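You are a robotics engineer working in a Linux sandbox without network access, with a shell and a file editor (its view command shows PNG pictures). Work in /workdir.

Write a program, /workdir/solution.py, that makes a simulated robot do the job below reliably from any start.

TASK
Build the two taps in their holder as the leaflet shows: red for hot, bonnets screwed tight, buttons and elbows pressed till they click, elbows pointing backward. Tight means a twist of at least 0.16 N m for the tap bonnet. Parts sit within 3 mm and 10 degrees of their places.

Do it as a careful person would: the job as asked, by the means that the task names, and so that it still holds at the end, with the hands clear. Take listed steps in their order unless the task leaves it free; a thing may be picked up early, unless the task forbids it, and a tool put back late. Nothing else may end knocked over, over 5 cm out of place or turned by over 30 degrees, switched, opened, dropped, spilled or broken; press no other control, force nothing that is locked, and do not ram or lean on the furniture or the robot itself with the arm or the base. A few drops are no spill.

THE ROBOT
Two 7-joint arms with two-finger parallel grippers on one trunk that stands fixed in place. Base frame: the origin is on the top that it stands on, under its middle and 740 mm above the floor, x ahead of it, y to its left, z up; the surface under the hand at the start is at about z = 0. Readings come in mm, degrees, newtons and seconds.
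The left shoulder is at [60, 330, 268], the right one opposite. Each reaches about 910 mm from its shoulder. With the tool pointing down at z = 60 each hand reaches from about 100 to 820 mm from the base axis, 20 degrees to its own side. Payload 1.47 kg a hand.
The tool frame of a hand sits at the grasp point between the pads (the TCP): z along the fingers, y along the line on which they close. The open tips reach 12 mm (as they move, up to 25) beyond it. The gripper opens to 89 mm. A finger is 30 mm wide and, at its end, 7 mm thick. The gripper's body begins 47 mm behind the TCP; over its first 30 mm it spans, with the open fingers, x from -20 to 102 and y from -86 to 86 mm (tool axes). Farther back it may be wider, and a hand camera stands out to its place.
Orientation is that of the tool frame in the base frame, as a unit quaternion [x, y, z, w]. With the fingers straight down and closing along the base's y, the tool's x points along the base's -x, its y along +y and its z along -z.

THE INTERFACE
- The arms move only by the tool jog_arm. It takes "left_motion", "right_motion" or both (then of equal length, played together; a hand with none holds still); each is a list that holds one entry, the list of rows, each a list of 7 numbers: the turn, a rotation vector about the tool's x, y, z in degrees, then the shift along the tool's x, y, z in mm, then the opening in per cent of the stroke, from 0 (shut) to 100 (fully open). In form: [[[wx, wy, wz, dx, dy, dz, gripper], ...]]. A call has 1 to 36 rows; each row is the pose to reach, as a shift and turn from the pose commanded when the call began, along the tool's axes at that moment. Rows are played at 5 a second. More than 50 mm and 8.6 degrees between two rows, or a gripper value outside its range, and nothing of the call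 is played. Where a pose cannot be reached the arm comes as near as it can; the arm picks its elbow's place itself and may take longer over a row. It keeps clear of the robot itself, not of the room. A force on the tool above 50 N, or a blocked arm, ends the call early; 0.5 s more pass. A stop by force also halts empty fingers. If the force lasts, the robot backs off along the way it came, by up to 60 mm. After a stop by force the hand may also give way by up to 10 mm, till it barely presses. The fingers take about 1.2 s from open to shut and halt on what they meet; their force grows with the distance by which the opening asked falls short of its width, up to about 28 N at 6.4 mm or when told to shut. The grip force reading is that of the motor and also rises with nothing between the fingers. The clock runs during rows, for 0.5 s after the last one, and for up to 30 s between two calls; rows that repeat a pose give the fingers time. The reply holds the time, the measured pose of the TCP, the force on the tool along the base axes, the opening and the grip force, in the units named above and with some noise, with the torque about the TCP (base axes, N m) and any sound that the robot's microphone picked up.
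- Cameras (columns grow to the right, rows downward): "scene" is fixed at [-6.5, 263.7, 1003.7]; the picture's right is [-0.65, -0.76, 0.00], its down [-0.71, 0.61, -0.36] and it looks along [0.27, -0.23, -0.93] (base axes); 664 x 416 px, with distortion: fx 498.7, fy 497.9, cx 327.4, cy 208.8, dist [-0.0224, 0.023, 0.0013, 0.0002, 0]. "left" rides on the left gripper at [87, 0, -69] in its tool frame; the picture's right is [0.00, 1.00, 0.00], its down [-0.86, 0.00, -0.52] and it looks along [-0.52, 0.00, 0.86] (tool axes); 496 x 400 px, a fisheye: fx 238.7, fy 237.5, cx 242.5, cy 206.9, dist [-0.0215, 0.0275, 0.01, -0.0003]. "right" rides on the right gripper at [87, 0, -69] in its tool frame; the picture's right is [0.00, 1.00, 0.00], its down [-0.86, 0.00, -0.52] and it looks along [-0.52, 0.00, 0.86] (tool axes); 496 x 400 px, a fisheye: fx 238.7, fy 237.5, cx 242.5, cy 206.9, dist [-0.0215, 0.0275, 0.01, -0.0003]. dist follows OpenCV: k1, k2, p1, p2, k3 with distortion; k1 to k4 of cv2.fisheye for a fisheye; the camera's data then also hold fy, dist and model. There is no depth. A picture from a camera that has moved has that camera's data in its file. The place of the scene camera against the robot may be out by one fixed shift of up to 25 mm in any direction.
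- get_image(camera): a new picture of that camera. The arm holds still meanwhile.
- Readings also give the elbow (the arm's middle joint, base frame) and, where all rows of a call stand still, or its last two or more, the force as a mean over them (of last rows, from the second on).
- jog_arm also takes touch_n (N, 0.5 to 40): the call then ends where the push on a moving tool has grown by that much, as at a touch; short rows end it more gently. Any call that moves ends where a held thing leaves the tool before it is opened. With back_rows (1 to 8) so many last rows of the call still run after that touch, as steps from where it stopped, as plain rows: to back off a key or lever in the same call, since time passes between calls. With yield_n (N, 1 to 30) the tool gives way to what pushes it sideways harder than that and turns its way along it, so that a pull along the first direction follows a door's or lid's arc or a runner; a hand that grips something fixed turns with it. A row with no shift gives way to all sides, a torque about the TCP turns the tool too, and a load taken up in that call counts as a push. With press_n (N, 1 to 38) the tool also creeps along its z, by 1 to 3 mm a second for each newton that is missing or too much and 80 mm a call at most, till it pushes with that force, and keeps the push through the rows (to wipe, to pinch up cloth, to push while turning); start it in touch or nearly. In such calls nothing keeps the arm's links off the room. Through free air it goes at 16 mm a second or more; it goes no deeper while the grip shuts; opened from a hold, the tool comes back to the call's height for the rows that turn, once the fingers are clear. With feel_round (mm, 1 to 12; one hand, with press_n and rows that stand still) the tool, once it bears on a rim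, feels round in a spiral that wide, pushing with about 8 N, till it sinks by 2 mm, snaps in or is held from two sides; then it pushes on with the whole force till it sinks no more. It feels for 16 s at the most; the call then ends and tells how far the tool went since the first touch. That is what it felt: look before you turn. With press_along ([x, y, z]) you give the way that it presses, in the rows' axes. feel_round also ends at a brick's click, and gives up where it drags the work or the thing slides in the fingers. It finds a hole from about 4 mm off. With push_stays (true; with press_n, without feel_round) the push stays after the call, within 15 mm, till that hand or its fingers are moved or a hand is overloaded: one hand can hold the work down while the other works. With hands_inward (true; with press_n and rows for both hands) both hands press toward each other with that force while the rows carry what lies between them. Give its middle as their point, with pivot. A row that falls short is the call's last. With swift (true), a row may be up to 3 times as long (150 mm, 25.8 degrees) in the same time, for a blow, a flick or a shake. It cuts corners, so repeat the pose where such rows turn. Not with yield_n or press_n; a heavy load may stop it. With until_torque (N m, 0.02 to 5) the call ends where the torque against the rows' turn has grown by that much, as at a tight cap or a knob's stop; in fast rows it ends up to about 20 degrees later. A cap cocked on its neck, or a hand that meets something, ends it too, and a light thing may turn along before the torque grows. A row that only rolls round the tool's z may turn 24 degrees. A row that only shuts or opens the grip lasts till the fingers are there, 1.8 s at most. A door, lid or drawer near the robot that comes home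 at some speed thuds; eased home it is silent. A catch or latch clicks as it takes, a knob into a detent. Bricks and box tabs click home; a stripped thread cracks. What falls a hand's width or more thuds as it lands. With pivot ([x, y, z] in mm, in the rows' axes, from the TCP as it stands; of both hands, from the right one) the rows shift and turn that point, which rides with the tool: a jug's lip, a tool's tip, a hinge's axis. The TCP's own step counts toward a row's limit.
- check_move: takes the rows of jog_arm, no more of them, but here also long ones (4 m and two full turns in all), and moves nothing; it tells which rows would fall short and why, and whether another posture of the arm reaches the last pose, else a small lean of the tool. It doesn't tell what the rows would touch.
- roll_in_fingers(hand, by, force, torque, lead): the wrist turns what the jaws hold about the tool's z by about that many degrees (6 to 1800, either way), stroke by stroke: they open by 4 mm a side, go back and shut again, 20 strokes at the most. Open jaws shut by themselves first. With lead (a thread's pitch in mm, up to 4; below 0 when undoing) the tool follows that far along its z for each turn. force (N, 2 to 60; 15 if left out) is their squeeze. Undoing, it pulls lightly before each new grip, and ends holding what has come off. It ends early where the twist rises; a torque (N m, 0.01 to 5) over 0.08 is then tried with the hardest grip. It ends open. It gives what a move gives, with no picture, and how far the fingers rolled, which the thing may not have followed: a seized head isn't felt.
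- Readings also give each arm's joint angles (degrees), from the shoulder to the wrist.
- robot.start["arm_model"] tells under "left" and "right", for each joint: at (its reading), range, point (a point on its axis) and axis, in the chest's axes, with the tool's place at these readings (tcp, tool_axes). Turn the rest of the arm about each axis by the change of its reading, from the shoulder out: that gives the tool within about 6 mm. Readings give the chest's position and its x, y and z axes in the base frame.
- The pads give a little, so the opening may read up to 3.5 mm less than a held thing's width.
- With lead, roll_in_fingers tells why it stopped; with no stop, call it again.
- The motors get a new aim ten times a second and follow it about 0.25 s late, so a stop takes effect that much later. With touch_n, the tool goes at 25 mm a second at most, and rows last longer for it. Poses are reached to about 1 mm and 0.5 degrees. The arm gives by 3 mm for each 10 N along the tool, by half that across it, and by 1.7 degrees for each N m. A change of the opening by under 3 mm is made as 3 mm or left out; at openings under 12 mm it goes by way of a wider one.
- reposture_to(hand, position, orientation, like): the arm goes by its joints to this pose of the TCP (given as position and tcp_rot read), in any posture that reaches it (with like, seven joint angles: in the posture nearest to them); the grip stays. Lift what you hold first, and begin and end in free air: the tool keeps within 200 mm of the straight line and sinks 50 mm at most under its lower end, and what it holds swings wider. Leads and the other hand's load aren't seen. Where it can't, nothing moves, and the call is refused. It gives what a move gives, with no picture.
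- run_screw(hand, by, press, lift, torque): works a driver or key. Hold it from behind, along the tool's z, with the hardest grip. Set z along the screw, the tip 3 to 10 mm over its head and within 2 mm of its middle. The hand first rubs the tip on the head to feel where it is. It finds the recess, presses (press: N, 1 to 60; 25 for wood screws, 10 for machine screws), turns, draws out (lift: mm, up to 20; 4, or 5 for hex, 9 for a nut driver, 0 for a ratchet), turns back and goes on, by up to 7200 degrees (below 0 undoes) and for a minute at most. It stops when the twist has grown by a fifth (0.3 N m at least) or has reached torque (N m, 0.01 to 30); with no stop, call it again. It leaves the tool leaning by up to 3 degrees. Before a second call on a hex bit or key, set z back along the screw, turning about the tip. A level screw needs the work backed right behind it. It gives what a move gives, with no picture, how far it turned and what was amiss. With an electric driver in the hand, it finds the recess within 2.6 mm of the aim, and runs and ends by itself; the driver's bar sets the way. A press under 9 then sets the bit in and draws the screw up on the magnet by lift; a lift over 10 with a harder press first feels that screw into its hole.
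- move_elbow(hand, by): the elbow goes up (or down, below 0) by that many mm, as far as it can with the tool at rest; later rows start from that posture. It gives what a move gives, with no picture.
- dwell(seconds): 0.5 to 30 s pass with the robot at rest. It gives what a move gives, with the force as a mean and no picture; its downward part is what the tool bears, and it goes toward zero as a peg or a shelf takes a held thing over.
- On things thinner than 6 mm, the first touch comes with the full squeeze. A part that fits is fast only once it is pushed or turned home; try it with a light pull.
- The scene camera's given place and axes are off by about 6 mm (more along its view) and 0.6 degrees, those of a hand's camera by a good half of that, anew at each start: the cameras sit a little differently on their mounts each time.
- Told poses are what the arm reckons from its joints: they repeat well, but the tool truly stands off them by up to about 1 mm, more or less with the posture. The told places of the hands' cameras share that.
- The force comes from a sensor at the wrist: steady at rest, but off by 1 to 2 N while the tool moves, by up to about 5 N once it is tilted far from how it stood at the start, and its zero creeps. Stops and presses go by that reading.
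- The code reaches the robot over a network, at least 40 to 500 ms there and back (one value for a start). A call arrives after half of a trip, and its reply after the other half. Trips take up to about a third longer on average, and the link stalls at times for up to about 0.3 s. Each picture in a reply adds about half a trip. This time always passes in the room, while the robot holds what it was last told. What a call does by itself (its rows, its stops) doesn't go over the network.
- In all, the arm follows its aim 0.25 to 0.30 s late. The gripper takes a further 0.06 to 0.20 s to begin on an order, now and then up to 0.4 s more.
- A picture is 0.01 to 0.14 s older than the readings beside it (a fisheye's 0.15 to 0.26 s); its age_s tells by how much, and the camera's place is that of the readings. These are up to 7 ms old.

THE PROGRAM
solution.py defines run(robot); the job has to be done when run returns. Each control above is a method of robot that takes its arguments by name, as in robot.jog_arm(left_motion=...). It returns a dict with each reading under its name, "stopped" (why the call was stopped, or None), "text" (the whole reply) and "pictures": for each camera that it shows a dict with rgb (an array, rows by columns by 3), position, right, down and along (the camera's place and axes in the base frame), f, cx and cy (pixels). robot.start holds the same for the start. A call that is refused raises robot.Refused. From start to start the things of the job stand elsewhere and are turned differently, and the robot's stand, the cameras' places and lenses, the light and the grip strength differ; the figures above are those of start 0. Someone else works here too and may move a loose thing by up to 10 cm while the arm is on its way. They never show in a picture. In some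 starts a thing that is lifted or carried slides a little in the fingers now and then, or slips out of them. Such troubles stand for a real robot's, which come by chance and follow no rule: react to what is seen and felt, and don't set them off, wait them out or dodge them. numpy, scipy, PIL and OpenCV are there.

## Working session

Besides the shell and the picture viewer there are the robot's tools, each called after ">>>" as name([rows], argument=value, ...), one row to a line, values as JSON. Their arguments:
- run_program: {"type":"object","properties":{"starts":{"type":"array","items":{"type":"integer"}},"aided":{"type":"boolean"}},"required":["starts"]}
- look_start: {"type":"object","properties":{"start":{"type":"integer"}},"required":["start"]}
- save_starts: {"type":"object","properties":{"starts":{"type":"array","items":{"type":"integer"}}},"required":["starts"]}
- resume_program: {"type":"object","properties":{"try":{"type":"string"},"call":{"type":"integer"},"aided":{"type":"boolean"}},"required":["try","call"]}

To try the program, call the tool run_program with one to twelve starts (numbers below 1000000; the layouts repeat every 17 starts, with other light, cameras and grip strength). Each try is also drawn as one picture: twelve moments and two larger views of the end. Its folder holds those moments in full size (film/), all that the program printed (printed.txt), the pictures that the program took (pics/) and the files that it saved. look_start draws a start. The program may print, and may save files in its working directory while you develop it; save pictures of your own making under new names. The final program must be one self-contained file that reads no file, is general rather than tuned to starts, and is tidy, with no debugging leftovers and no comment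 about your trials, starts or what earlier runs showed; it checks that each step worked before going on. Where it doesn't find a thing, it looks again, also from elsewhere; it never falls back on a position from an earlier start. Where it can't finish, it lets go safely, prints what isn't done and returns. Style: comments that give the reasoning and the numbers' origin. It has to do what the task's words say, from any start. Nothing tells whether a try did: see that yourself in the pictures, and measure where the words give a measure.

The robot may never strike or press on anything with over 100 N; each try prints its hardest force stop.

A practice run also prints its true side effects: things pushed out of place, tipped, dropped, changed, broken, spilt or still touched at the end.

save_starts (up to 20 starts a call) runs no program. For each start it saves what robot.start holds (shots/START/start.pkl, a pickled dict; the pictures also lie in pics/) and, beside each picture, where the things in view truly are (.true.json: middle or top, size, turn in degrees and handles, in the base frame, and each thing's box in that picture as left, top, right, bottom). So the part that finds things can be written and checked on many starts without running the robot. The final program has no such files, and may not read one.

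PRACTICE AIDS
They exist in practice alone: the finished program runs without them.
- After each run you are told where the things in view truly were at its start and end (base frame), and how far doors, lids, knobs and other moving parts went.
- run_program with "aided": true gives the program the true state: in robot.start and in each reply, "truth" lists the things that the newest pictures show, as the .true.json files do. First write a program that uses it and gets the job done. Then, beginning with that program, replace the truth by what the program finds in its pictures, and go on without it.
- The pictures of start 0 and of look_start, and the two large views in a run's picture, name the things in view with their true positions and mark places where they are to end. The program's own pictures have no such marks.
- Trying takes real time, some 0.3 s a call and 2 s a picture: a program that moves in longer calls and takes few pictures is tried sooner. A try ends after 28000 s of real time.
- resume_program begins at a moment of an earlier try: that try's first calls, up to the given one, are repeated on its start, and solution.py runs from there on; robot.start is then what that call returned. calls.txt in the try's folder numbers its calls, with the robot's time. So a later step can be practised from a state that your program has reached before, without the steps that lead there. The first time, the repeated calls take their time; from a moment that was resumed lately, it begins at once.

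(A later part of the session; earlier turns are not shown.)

```bash
cd /workdir && cat build.sh && wc -l src/*.py && cat src/10_base.py src/20_camera.py
```

```text
#!/bin/bash
cd /workdir; cat src/*.py > tap.py; python3 -m py_compile tap.py
   60 src/10_base.py
  194 src/20_camera.py
   93 src/25_hand.py
  255 src/30_arm.py
  104 src/40_parts.py
   69 src/50_holder.py
   86 src/55_clutter.py
  293 src/60_finding.py
  155 src/65_grasp.py
   57 src/70_survey.py
 1366 total
import itertools

import cv2
import numpy as np
from scipy import ndimage, optimize, sparse, spatial
from scipy.spatial.transform import Rotation

X, Y, Z = np.eye(3)


class Trouble(Exception):
    """A step did not work out; the caller looks again and may try anew."""


# ---------------------------------------------------------------- geometry

def unit(v):
    return v / np.maximum(np.linalg.norm(v, axis=-1, keepdims=True), 1e-12)


def turn(axis, degrees):
    return Rotation.from_rotvec(np.asarray(axis, float) * degrees, degrees=True).as_matrix()


def rotvec(R):
    return Rotation.from_matrix(R).as_rotvec(degrees=True)


def heading(v):
    return np.degrees(np.arctan2(v[..., 1], v[..., 0]))


def wrap(degrees):
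    return (degrees + 180) % 360 - 180


def pose(R=np.eye(3), p=(0, 0, 0)):
    T = np.eye(4)
    T[:3, :3], T[:3, 3] = R, p
    return T


def shifted(T, by):
    return pose(T[:3, :3], T[:3, 3] + by)


def placed(T, points):
    """Points of a frame (or of a stack of frames) in the frame above it."""
    return points @ np.swapaxes(T[..., :3, :3], -1, -2) + (T[..., None, :3, 3] if T.ndim > 2 else T[:3, 3])


def tool_axes(yaw, lean=0.0):
    """Fingers down, the camera looking towards yaw; a lean above 0 raises the camera's side."""
    return turn(Z, yaw) @ turn(Y, lean) @ np.diag([-1.0, 1.0, -1.0])


def between(A, B, share):
    R = A[:3, :3] @ turn(rotvec(A[:3, :3].T @ B[:3, :3]), share)
    return pose(R, A[:3, 3] + share * (B[:3, 3] - A[:3, 3]))

# ---------------------------------------------------------------- pictures

CAMERA = np.array([87.0, 0.0, -69.0])   # the hand camera in the tool frame

# The range of hues (degrees) and the least saturation of each strong colour.
HUES = {"red": (-25, 11, 0.36), "orange": (11, 31, 0.42), "brass": (31, 62, 0.42), "blue": (195, 245, 0.42)}
# The mix of red, green and blue that drops from each colour to anything grey, black or white.
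DROPS = {"red": (1, -0.6, -0.4), "orange": (1, -0.2, -0.8), "brass": (0.6, 0.4, -1), "blue": (-0.8, -0.2, 1)}
BRIGHT = np.ones(3) / 3
WHOLE = np.s_[:, :]


class Shot:
    """One picture of a hand camera, with the pose of the tool that took it."""

    def __init__(self, picture, arm):
        self.rgb = picture["rgb"].astype(np.float32)
        self.side, self.tool, self.width = arm.side, arm.pose.copy(), arm.width
        axes = np.array([picture["right"], picture["down"], picture["along"]]).T
        self.told = np.array(picture["position"], float), Rotation.from_matrix(axes).as_matrix()
        self.focal = np.array([picture["f"], picture["fy"]])
        self.middle = np.array([picture["cx"], picture["cy"]])
        self.lens = np.r_[1.0, picture["dist"]][::-1]
        self.mount(arm.mount)
        self.gauge()

    def gauge(self):
        """Bare bench, smooth and nearly grey, fills most of a picture: it shows the colour cast and the grain."""
        bench = np.s_[:220, 60:-60]
        seen = self.rgb[bench][::4, ::4].reshape(-1, 3) + 1
        self.cast = np.clip(np.median(seen / seen.mean(1, keepdims=True), 0), 0.88, 1.12).astype(np.float32)
        self.grain = float(np.median(np.sum(self.slopes(bench) ** 2, 2))) + 1e-6

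    def mount(self, error):
        """Correct the told camera by a shift (mm), a turn (degrees) and a zoom (per cent)."""
        eye, axes = self.told
        self.eye = eye + axes @ error[:3]
        self.axes = axes @ turn(error[3:6], 1)
        self.scale = self.focal * (1 + error[6] / 100)

    def project(self, points):
        q = (points - self.eye) @ self.axes
        r = np.hypot(q[..., 0], q[..., 1]) + 1e-12
        angle = np.arctan2(r, q[..., 2])
        return q[..., :2] * (angle * np.polyval(self.lens, angle ** 2) / r)[..., None] * self.scale + self.middle

    def rays(self, pixels):
        q = (np.asarray(pixels, float) - self.middle) / self.scale
        r = np.linalg.norm(q, axis=-1, keepdims=True) + 1e-12
        angle = r
        for _ in range(6):
            angle = r / np.polyval(self.lens, angle ** 2)
        return np.concatenate([q / r * np.sin(angle), np.cos(angle)], -1) @ self.axes.T

    def at_height(self, pixels, z):
        ray = self.rays(pixels)
        return self.eye + ray * ((z - self.eye[2]) / np.minimum(ray[..., 2:], -1e-3))

    def holds(self, pixels):
        """Whether pixels lie in the picture and in the fisheye's circle."""
        rows, columns = self.rgb.shape[:2]
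        inside = (pixels > 3).all(-1) & (pixels < (columns - 4, rows - 4)).all(-1)
        return inside & (np.linalg.norm(pixels - self.middle, axis=-1) < 1.1 * self.focal[0])

    def sees(self, points):
        """Whether points lie in the picture and are not hidden by the hand itself."""
        seen = self.holds(self.project(points))
        inward = np.linalg.inv(self.tool)
        eye = placed(inward, self.eye)
        ray = np.moveaxis(placed(inward, points) - eye + 1e-9, -1, 0)
        for corners in (*finger_boxes(self.width), *link_boxes(self.width)):
            a, b = ([(corner[k] - eye[k]) / ray[k] for k in range(3)] for corner in corners)
            seen &= np.minimum(a, b).max(0) > np.minimum(np.maximum(a, b).min(0), 0.99)
        return seen

    def trace(self, edges):
        """For edge points in the base frame: their pixels, and the ways along and out of the edge there."""
        uv, along, out = (self.project(edges[:, 0] + nudge) for nudge in (0, 0.1 * edges[:, 1], 0.1 * edges[:, 2]))
        along = unit(along - uv)
        normal = along[:, ::-1] * (1, -1)
        return uv, along, normal * np.sign(np.sum(normal * (out - uv), 1))[:, None]

    def sample(self, pixels, image=None, how=cv2.INTER_LINEAR):
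        uv = pixels.astype(np.float32)
        return cv2.remap(self.rgb if image is None else image, uv[..., 0], uv[..., 1], how,
                         borderMode=cv2.BORDER_REPLICATE)

    def light(self, window=WHOLE):
        """The logarithm of the brightness, in which an edge is as strong in shadow as in light."""
        return np.log(self.rgb[window].mean(2) + 25)

    def slopes(self, window=WHOLE):
        return np.dstack(np.gradient(cv2.GaussianBlur(self.light(window), (0, 0), 0.8))[::-1])

    def texture(self, blur, window=WHOLE):
        """The squared slopes round each pixel: two numbers for their direction, at twice its angle, and their sum."""
        u, v = np.moveaxis(self.slopes(window), 2, 0)
        return cv2.GaussianBlur(np.dstack([u * u - v * v, 2 * u * v, u * u + v * v]), (0, 0), blur)

    def spots(self, blur, window=WHOLE):
        """How much slope there is in all directions at once, as small round things have and straight edges have not."""
        texture = self.texture(blur, window)
        return np.log1p((texture[..., 2] - np.hypot(texture[..., 0], texture[..., 1])) / (2 * self.grain))

    def tints(self, colours, window=WHOLE):
        """From 0 to 1, how surely each pixel has each of the colours, whatever the light on it."""
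        smooth = cv2.GaussianBlur(self.rgb[window], (0, 0), 0.7) / self.cast
        hue, saturation, value = np.moveaxis(cv2.cvtColor(smooth, cv2.COLOR_RGB2HSV), 2, 0)
        strength = saturation * value / (value + 8)
        return np.dstack([((hue - low) % 360 < high - low) * np.clip((strength - least) / 0.2 + 0.5, 0, 1)
                          for low, high, least in map(HUES.get, colours)])

    def blobs(self, colour):
        """The outlines of the patches of one of the strong colours."""
        mask = (self.tints([colour])[..., 0] > 0.5).astype(np.uint8)
        outlines = cv2.findContours(mask, cv2.RETR_EXTERNAL, cv2.CHAIN_APPROX_NONE)[0]
        return [outline[:, 0].astype(float) for outline in outlines if len(outline) > 12]


# ---------------------------------------------------------------- fitting shapes to edges
#
# An edge point is four vectors: its place, the edge's direction, the way out of the shape, and the
# mix of red, green and blue that drops along that way (all zero: any change counts).

def ring(middle, radius, drop, count=48):
    angle = np.arange(count)[:, None] * 2 * np.pi / count
    out = X * np.cos(angle) + Y * np.sin(angle)
    return np.stack([middle + radius * out, np.cross(Z, out), out, np.tile(drop, (count, 1))], 1)


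def line(a, b, out, drop, count):
    share = (np.arange(count)[:, None] + 1) / (count + 1)
    return np.stack([a + (b - a) * share, *(np.tile(v, (count, 1)) for v in (unit(b - a), out, drop))], 1)


def carried(T, edges):
    """The places and directions of edge points in the frame above T, which may be one frame for each."""
    edges = edges[:, :3] @ np.swapaxes(T[..., :3, :3], -1, -2)
    edges[:, 0] += T[..., :3, 3]
    return edges


def find_edges(shot, T, edges, reach):
    """Searches across each edge; gives the pixel found, the way out in the picture and a trust from 0 to 1."""
    uv, along, normal = shot.trace(carried(T, edges))
    offsets = np.arange(-reach - 2, reach + 2.01, 0.25)
    track = uv[:, None] + normal[:, None] * offsets[:, None]
    profile = np.mean([shot.sample(track + along[:, None] * k, how=cv2.INTER_CUBIC) for k in (-1, 0, 1)], 0)
    slope = -4 * ndimage.gaussian_filter1d(profile, 2, axis=1, order=1)
    drop = edges[:, 3]
    slope = np.where(drop.any(1)[:, None], np.sum(slope * drop[:, None], 2), np.abs(slope).mean(2))
    peaks = (slope >= np.roll(slope, 1, 1)) & (slope >= np.roll(slope, -1, 1)) & (np.abs(offsets) <= reach)
    score = np.where(peaks, slope * (1 - 0.5 * (offsets / reach) ** 2), 0)
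    row, best = np.arange(len(edges)), np.clip(score.argmax(1), 1, len(offsets) - 2)
    a, b, c = (slope[row, best + k] for k in (-1, 0, 1))
    offset = np.clip(offsets[best] + 0.125 * (a - c) / np.minimum(a - 2 * b + c, -1e-6), -reach, reach)
    # The grain gives slopes of about 2 grey levels a pixel; 8 is an edge for sure.
    return uv + normal * offset[:, None], normal, np.clip(score[row, best] / 8, 0, 1) ** 2


def adjust(place, edges, spread, shots, reaches):
    """Robust least squares of a shape's edges in several pictures.

    place(x, shot) is the shape's pose for the unknowns x, which are 0 give or take spread;
    edges(eye) lists its edge points as seen from eye. Gives x and the share of edges that agree.
    """
    x, stiffness = np.zeros(len(spread)), 1 / np.square(spread)
    for reach in reaches:
        seen = []
        for shot in shots:
            T = place(x, shot)
            points = edges(placed(np.linalg.inv(T), shot.eye))
            points = points[shot.sees(placed(T, points[:, 0]))]
            if len(points):
                seen.append((shot, points[:, 0], *find_edges(shot, T, points, reach)))
        if not seen:
            return x, 0.0

        def misses(x):
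            parts = []
            for shot, points, found, normal, _ in seen:
                points = placed(place(x, shot), points)
                parts.append(np.sum((shot.project(points) - found) * normal, 1))
            return np.concatenate(parts)

        trust, miss = np.concatenate([entry[-1] for entry in seen]), misses(x)
        J = np.array([(misses(x + 0.01 * e) - miss) / 0.01 for e in np.eye(len(x))]).T
        step = np.zeros(len(x))
        for k in range(8):
            weight = trust / (1 + ((miss + J @ step) / max(0.4, reach * 0.6 ** k)) ** 2)
            step = -np.linalg.solve(J.T @ (J * weight[:, None]) + np.diag(stiffness), J.T @ (weight * miss) + stiffness * x)
        x = x + step
    return x, float(np.mean((np.abs(misses(x)) < 1) & (trust > 0.25)))
```

```bash
cd /workdir && cat src/25_hand.py src/30_arm.py
```

```text
# ---------------------------------------------------------------- the hand and the room

PAD = 15.0   # half the width of a finger


def box(low, high, step):
    """Points on the faces of a box."""
    axes = [np.linspace(a, b, int(np.ceil(abs(b - a) / step)) + 1) for a, b in zip(low, high)]
    points = np.stack(np.meshgrid(*axes), -1).reshape(-1, 3)
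    return points[(np.isclose(points, low) | np.isclose(points, high)).any(1)]


def tube(radius, low, high, step, middle=(0, 0)):
    """Points on the wall and the ends of an upright cylinder."""
    angle = np.linspace(0, 2 * np.pi, int(2 * np.pi * radius / step) + 6, endpoint=False)
    circle = np.c_[np.cos(angle), np.sin(angle), np.zeros(len(angle))]
    rings = [(radius, z) for z in np.linspace(low, high, int((high - low) / step) + 2)]
    rings += [(r, z) for r in np.arange(0, radius, step) for z in (low, high)]
    return np.concatenate([circle * r + (*middle, z) for r, z in rings])


def reach(width):
    """How far the fingertips stand beyond the TCP; they swing on an arc as they open."""
    return float(np.interp(width, (0, 8, 27, 36, 52.7, 70.7, 88.7), (24.4, 25.1, 25.1, 24.5, 22.4, 18.3, 12.4)))


def finger_boxes(width):
    gap, tip = width / 2, reach(width)
    boxes = np.array([((-PAD, gap, tip - 40), (PAD, gap + 7, tip)), ((-12, gap + 7, tip - 40), (12, gap + 14, tip - 7))])
    return np.r_[boxes, boxes * (1, -1, 1)]


def finger_points(*widths):
    """Points on the ends and the narrow sides of the fingers; only those can be the lowest."""
    clouds = []
    for corners in np.concatenate([finger_boxes(width) for width in widths]):
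        cloud = box(*corners, 3.5)
        clouds.append(cloud[(cloud[:, 2] == corners[1, 2]) | (np.abs(cloud[:, 0]) == corners[1, 0])])
    return np.concatenate(clouds)


def link_boxes(width):
    """The links that carry the fingers, and the gripper's body."""
    gap, tip = width / 2, reach(width)
    links = np.array([((-15, gap, tip - 50), (15, gap + 28, tip - 32)),
                      ((-15, 40, -75), (15, min(gap + 49, 86), tip - 52))])
    return np.r_[links, links * (1, -1, 1), [((-32, -54, -150), (32, 54, -47))]]


def hand_points(width):
    """The hand behind the fingers, with the camera, its bracket and the box opposite."""
    rest = [((32, -12, -120), (76, 12, -80)), ((72, -20, -100), (112, 20, -55)), ((-58, -18, -120), (-32, 18, -72))]
    return np.concatenate([box(*corners, 14) for corners in (*link_boxes(width), *rest)])


class Room:
    """How high things stand on the bench, by the square millimetre, and the same grown sideways."""

    CORNER, SIZE = (-250, -1000), (1100, 2000)
    MARGINS = (1, 2, 3, 5, 8, 14, 25)

    def __init__(self, clouds):
        points, heights = np.concatenate(clouds), np.zeros(self.SIZE, np.float32)
        np.maximum.at(heights.reshape(-1), self.cells(points), points[:, 2].astype(np.float32))
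        self.grown = {}
        for margin in range(1, self.MARGINS[-1] + 1):
            # Squares and crosses in turn grow a point into an octagon.
            shape = cv2.MORPH_RECT if margin % 2 else cv2.MORPH_CROSS
            heights = cv2.dilate(heights, cv2.getStructuringElement(shape, (3, 3)))
            if margin in self.MARGINS:
                self.grown[margin] = heights

    def cells(self, points):
        i, j = ((points[..., k] + (0.5 - self.CORNER[k])).astype(np.int32).clip(0, self.SIZE[k] - 1) for k in (0, 1))
        return i * self.SIZE[1] + j

    def headroom(self, points, margin):
        """For each set of points, the least height above what stands within the margin of them."""
        return (points[..., 2] - self.grown[margin].take(self.cells(points))).min(-1)

    def headrooms(self, points):
        """The same for all margins, along the last axis."""
        cells = self.cells(points)
        return np.stack([(points[..., 2] - heights.take(cells)).min(-1) for heights in self.grown.values()], -1)

    def widest(self, headrooms, above):
        """The widest margin that leaves that much headroom."""
        return ((headrooms > above) * self.MARGINS).max(-1)

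    def elbowroom(self, points, above):
        return self.widest(self.headrooms(points), above)

# ---------------------------------------------------------------- the arms

# Balls that stand for the right arm stretched upright (the left is its mirror image): link, middle
# from the foot, radius. They were matched to the arms' outlines in pictures.
BODY = np.array([
    (0, 0, 0, 5, 58), (0, 0, 0, 55, 50), (0, 0, 0, 105, 48), (1, 0, 0, 160, 48), (1, 0, 0, 215, 50),
    (1, 0, 0, 268, 52), (1, 0, 45, 268, 50), (2, 0, 95, 268, 50), (2, 0, 95, 330, 45), (2, 0, 50, 390, 48),
    (2, 0, 0, 420, 48), (3, 10, 0, 500, 48), (3, 52, 0, 561, 50), (4, 52, -90, 561, 48), (4, 20, -85, 620, 42),
    (4, -15, -40, 665, 44), (4, -25, 0, 700, 44), (5, -25, 0, 770, 42), (5, -25, -55, 840, 36), (5, -25, -65, 904, 38),
    (6, -25, 0, 904, 42), (6, -101, 0, 870, 42), (6, -101, 0, 925, 44), (6, -101, 0, 980, 42)], float)

# The same for the hand, in the tool frame: fingers, links, body and camera.
HAND_BALLS = np.array([(0, 0, 5, 25), (0, 35, -50, 35), (0, -35, -50, 35), (0, 22, -105, 42), (0, -22, -105, 42), (90, 0, -78, 28)], float)
STROKE = 88.8       # the fingers' widest opening
CRUISE = 140.0      # an empty hand stays above jars and boxes even where the map has missed them
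LOOSE_TOP = 64.0    # the block, the tallest of the parts, is 56 mm high


class Arm:
    """One arm: its kinematics, and the robot's calls in terms of poses in the base frame."""

    def __init__(self, robot, side):
        self.robot, self.side = robot, side
        self.sign = 1 if side == "left" else -1
        model = robot.start["arm_model"][side]
        chest = pose(np.array(robot.start["chest axes"]).T, robot.start["chest position"])
        self.limits = np.array(model["range"])
        self.points = placed(chest, np.array(model["point"]))
        self.axes = unit(np.array(model["axis"]) @ chest[:3, :3].T)
        # The model is told for the posture at the start; it is kept for the arm stretched upright.
        links, points, axes = self.chain(-np.array([model["at"]]))
        self.points, self.axes = points[0], axes[0]
        tool = pose(Rotation.from_matrix(np.array(model["tool_axes"]).T).as_matrix(), model["tcp"])
        self.tool = links[0, -1] @ chest @ tool
        self.foot = self.points[0] * (1, 1, 0)
        self.mount, self.holder, self.other = np.zeros(7), None, None
        self.opening = 100.0
        self.read(robot.start)
        self.aim = self.pose

    # -- kinematics, for many postures at once

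    def chain(self, q):
        """How each link has moved from the upright posture, and a point and the axis of each joint."""
        links = np.tile(np.eye(4), (len(q), 8, 1, 1))
        points, axes = np.zeros((2, len(q), 7, 3))
        for j, (point, axis) in enumerate(zip(self.points, self.axes)):
            R, t = links[:, j, :3, :3], links[:, j, :3, 3]
            points[:, j], axes[:, j] = R @ point + t, R @ axis
            R = R @ turn(axis, q[:, j, None])
            links[:, j + 1, :3, :3], links[:, j + 1, :3, 3] = R, points[:, j] - R @ point
        return links, points, axes

    def forward(self, q):
        links, points, axes = self.chain(q)
        return links[:, -1] @ self.tool, points, axes

    def body(self, q):
        """The middles of the balls that stand for the arm."""
        links = self.chain(q)[0][:, BODY[:, 0].astype(int)]
        return (links[..., :3, :3] @ (self.foot + BODY[:, 1:4] * (1, -self.sign, 1))[..., None])[..., 0] + links[..., :3, 3]

    def inverse(self, targets, swivel=0.0):
        """Postures with the elbow up (third joint at swivel) for tool poses, and which of them exist."""
        wrist = targets[:, :3, 3] - 200 * targets[:, :3, 2] - self.foot
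        far = np.hypot(wrist[:, 0], wrist[:, 1])
        q = np.zeros((len(targets), 7))
        q[:, 0] = -self.sign * heading(wrist) - swivel
        q[:, 1] = np.interp(far, (150, 400, 700), (-60, -5, 55))
        q[:, 2] = swivel
        q[:, 3] = np.interp(far, (150, 400, 700), (168, 135, 45))
        q[:, 5] = 180 - q[:, 1] - q[:, 3]
        left = rotvec(np.swapaxes(self.forward(q)[0][:, :3, :3], 1, 2) @ targets[:, :3, :3])
        q[:, 6] = left[:, 2] * (self.axes[6] @ self.tool[:3, 2])
        free = [0, 1, 3, 4, 5, 6]
        for _ in range(30):
            T, points, axes = self.forward(q)
            # 200 mm, about the hand's length, weighs a turn against a shift.
            miss = np.c_[targets[:, :3, 3] - T[:, :3, 3],
                         200 * np.radians(rotvec(targets[:, :3, :3] @ np.swapaxes(T[:, :3, :3], 1, 2)))]
            if np.abs(miss).max() < 0.1:
                break
            J = np.concatenate([np.cross(axes, T[:, None, :3, 3] - points), 200 * axes], 2)[:, free]
            step = np.degrees(np.linalg.solve(J @ np.swapaxes(J, 1, 2) + 100 * np.eye(6), J @ miss[..., None]))[..., 0]
            q[:, free] += step * np.minimum(1, 25 / (np.abs(step).max(1, keepdims=True) + 1e-9))
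        q[:, [0, 4, 6]] = wrap(q[:, [0, 4, 6]])
        inside = ((q > self.limits[:, 0] + 3) & (q < self.limits[:, 1] - 3)).all(1)
        return q, inside & (np.abs(miss).max(1) < 1)

    # -- calls

    def read(self, reply):
        side = self.side
        self.pose = pose(Rotation.from_quat(reply[side + "_tcp_rot"]).as_matrix(), reply[side + "_position"])
        self.q = np.array(reply[side + "_joint angles"])
        self.width = reply[side + "_grip_width"]
        self.force = np.array(reply[side + "_contact_force"])
        self.reply = reply
        return reply

    def rows(self, poses):
        return [[*map(float, rotvec(T[:3, :3])), *map(float, T[:3, 3]), float(self.opening)]
                for T in np.linalg.inv(self.aim) @ np.array(poses)]

    def steps(self, path, step):
        """The path cut into rows; a row may be 50 mm and 8.6 degrees long."""
        poses = [self.aim]
        for goal in path:
            last = poses[-1]
            count = max(np.linalg.norm(goal[:3, 3] - last[:3, 3]) / step,
                        np.linalg.norm(rotvec(last[:3, :3].T @ goal[:3, :3])) / 8, 1e-6)
            count = int(np.ceil(count))
            poses += [between(last, goal, (i + 1) / count) for i in range(count)]
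        return poses[1:]

    def move(self, *path, step=40, **options):
        """Go through the poses; tells why the robot stopped, or None."""
        poses = self.steps(path, step)
        for first in range(0, len(poses), 36):
            part = poses[first:first + 36]
            reply = self.read(self.robot.jog_arm(**{self.side + "_motion": [self.rows(part)]}, **options))
            short = np.linalg.norm(self.pose[:3, 3] - part[-1][:3, 3]) > 3
            if reply["stopped"] or short or "press_n" in options:
                self.aim = self.pose
                return reply["stopped"] or ("fell short" if short else None)
            # The robot's own aim is not told. The arm scatters about it, so the readings slowly give it away.
            self.aim = between(part[-1], self.pose, 0.25 * (np.linalg.norm(self.force) < 2))
        return None

    def reposture(self, T, q):
        try:
            reply = self.read(self.robot.reposture_to(
                hand=self.side, position=T[:3, 3].tolist(),
                orientation=Rotation.from_matrix(T[:3, :3]).as_quat().tolist(), like=q.tolist()))
        except self.robot.Refused as refusal:
            raise Trouble(f"the {self.side} arm cannot take a posture: {refusal}") from None
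        self.aim = self.pose if reply["stopped"] else T
        if reply["stopped"]:
            raise Trouble(reply["stopped"])

    def wait(self, seconds=0.5):
        return self.read(self.robot.dwell(seconds=seconds))

    def look(self):
        """A picture at rest: it is up to 0.26 s old, and the arm follows its aim 0.3 s late."""
        self.wait()
        return Shot(self.robot.get_image(camera=self.side)["pictures"][self.side], self)

    # -- keeping clear

    def gap(self, poses, q, room):
        """How far the arm, in the postures q with the tool at the poses, keeps from the robot and the room."""
        balls, radii = self.body(q), BODY[:, 4]
        far = BODY[:, 0] >= 5
        mine = np.concatenate([balls[:, far], placed(poses, HAND_BALLS[:, :3])], 1), np.r_[radii[far], HAND_BALLS[:, 3]]
        other = (np.r_[self.other.body(self.other.q[None])[0], placed(self.other.pose, HAND_BALLS[:, :3])][None],
                 np.r_[radii, HAND_BALLS[:, 3]])
        near = BODY[:, 0] <= 2
        gaps = [(np.linalg.norm(a[:, :, None] - b[:, None], axis=3) - ra[:, None] - rb).min((1, 2))
                for (a, ra), (b, rb) in ((mine, (balls[:, near], radii[near])), (mine, other), ((balls, radii), other))]
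        # The map is grown by 25 mm, which stands in for the outer half of each ball.
        around = np.array([X, -X, Y, -Y, -1.4 * Z]) * 0.7
        beyond = BODY[:, 0] >= 3
        under = balls[:, beyond, None] + (around - 0.35 * Z) * radii[beyond, None, None]
        return np.min([*gaps, room.headroom(under.reshape(len(q), -1, 3), 25)], 0)

    def postures(self, poses, room):
        """The best posture for each pose, and a merit for it that is above 0 where it will do."""
        best, merit = np.zeros((len(poses), 7)), np.full(len(poses), -np.inf)
        for swivel in (0, 25, -25, 50, -50):
            # The plain posture with the elbow on top is kept wherever it has room.
            open_ = np.flatnonzero(merit < 0.5)
            if len(open_):
                q, exists = self.inverse(poses[open_], swivel)
                play = np.minimum(q - self.limits[:, 0], self.limits[:, 1] - q).min(1)
                worth = np.minimum((self.gap(poses[open_], q, room) - 12) / 30, (play - 4) / 12).clip(None, 1)
                worth = np.where(exists, worth * (1 - abs(swivel) / 70), -np.inf)
                better = worth > merit[open_]
                best[open_[better]], merit[open_[better]] = q[better], worth[better]
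        return best, merit

    def routes(self, start, q_start, goal, q_goal):
        """Level ways from one pose to another: round the arm's foot, straight, or drawn in towards the foot."""
        ends = []
        for T, last_joint in ((start, q_start[6]), (goal, q_goal[6])):
            away = T[:3, 3] - self.foot
            yaw = heading(T[:3, 1]) - 90
            # The last joint has less than a full turn, so its reading decides which way round the hand goes.
            twist = 180 + self.sign * last_joint
            twist += wrap(yaw - heading(away) - twist)
            ends.append((np.array([heading(away), np.hypot(*away[:2]), twist]), turn(Z, -yaw) @ T[:3, :3]))
        (a, A), (b, B) = ends
        tilt = rotvec(A.T @ B)
        length = np.radians(abs(b[0] - a[0])) * max(a[1], b[1]) + abs(b[1] - a[1])
        for bulge in (0, -0.15, 0.15, -0.35, 0.35):
            count = int(max(length * (1 + 2 * abs(bulge)) / 30, abs(b[0] + b[2] - a[0] - a[2]) / 12, np.linalg.norm(tilt) / 8)) + 2
            share = np.linspace(0, 1, count)[:, None]
            bearing, far, twist = (a + share * (b - a)).T[..., None]
            far = far + bulge * length * np.sin(np.pi * share)
            path = np.tile(np.eye(4), (count, 1, 1))
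            path[:, :3, :3] = turn(Z, bearing + twist) @ A @ turn(tilt, share)
            path[:, :3, 3] = self.foot + far * (turn(Z, bearing) @ X)
            yield path, share[:, 0]

    def way(self, goal, q, room, load, start=None):
        """The lowest good way up from the start, across, and to above the goal; None if the joints cannot follow one."""
        start, q_start = (self.aim, self.q) if start is None else start
        width = self.opening * STROKE / 100 if load is None else self.width
        points = np.r_[box((-PAD, -width / 2 - 14, 0), (PAD, width / 2 + 14, 25), 12), hand_points(width)]
        points = points if load is None else np.r_[points, load]
        found = []
        for path, share in self.routes(start, q_start, goal, q):
            cloud = placed(path, points)
            # A load is kept low, so that it does not fall far, yet above any part that someone may have moved.
            z = np.maximum(12 - room.headroom(cloud, 25), (CRUISE if load is None else LOOSE_TOP) - cloud[..., 2].min(1))
            z = ndimage.maximum_filter1d(np.maximum(z, np.interp(share, (0, 1), (start[2, 3], goal[2, 3])) * (share % 1 == 0)), 3)
            path[:, 2, 3] = np.minimum(np.maximum.accumulate(z), np.maximum.accumulate(z[::-1])[::-1])
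            joints, exist = self.inverse(path, np.interp(share, (0, 1), (q_start[2], q[2])))
            smooth = np.abs(np.diff(np.r_[[q_start], joints], axis=0))[1:].max() < 40 and np.abs(joints[0] - q_start).max() < 70
            if exist.all() and smooth and self.gap(path, joints, room).min() > 10:
                found.append((path[:, 2, 3].max() + 2 * len(path), len(found), path, joints[-1]))
                if path[:, 2, 3].max() < max(start[2, 3], goal[2, 3], 170) + 40:
                    break
        return min(found)[2:] if found else None

    def travel(self, goal, room, load=None):
        """Goes to a pose in free air, from above. load is the points of what is held, in the tool frame."""
        q, merit = self.postures(goal[None], room)
        if merit[0] <= 0:
            raise Trouble(f"the {self.side} arm does not reach {goal[:3, 3].round()}")
        way = self.way(goal, q[0], room, load)
        step = 45 if load is None else 25
        if way is None:
            # High up, over the leaflet and all else, the arm may go by its joints.
            self.move(shifted(self.aim, max(0, 360 - self.aim[2, 3]) * Z), step=step)
            above = shifted(goal, max(0, 360 - goal[2, 3]) * Z)
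            self.reposture(above, self.inverse(above[None], q[0, 2])[0][0])
        else:
            path, joints = way
            stop = self.move(*path, step=step)
            if stop and stop != "fell short":
                raise Trouble(stop)
            # Left to itself the elbow may sink towards the bench, so it is set right while there is room.
            if stop or np.abs(self.q - joints)[[0, 1, 2, 6]].max() > 20:
                self.reposture(path[-1], joints)
        if np.linalg.norm(goal[:3, 3] - self.aim[:3, 3]) > 1.5:
            stop = self.move(goal, step=step)
            if stop:
                raise Trouble(stop)

    def station(self, bearing, far, z, twist):
        """A pose round the arm's foot; bearing and twist count towards the arm's own side."""
        return pose(tool_axes(self.sign * (bearing + twist)), self.foot + turn(Z, self.sign * bearing) @ (far, 0, z))
```

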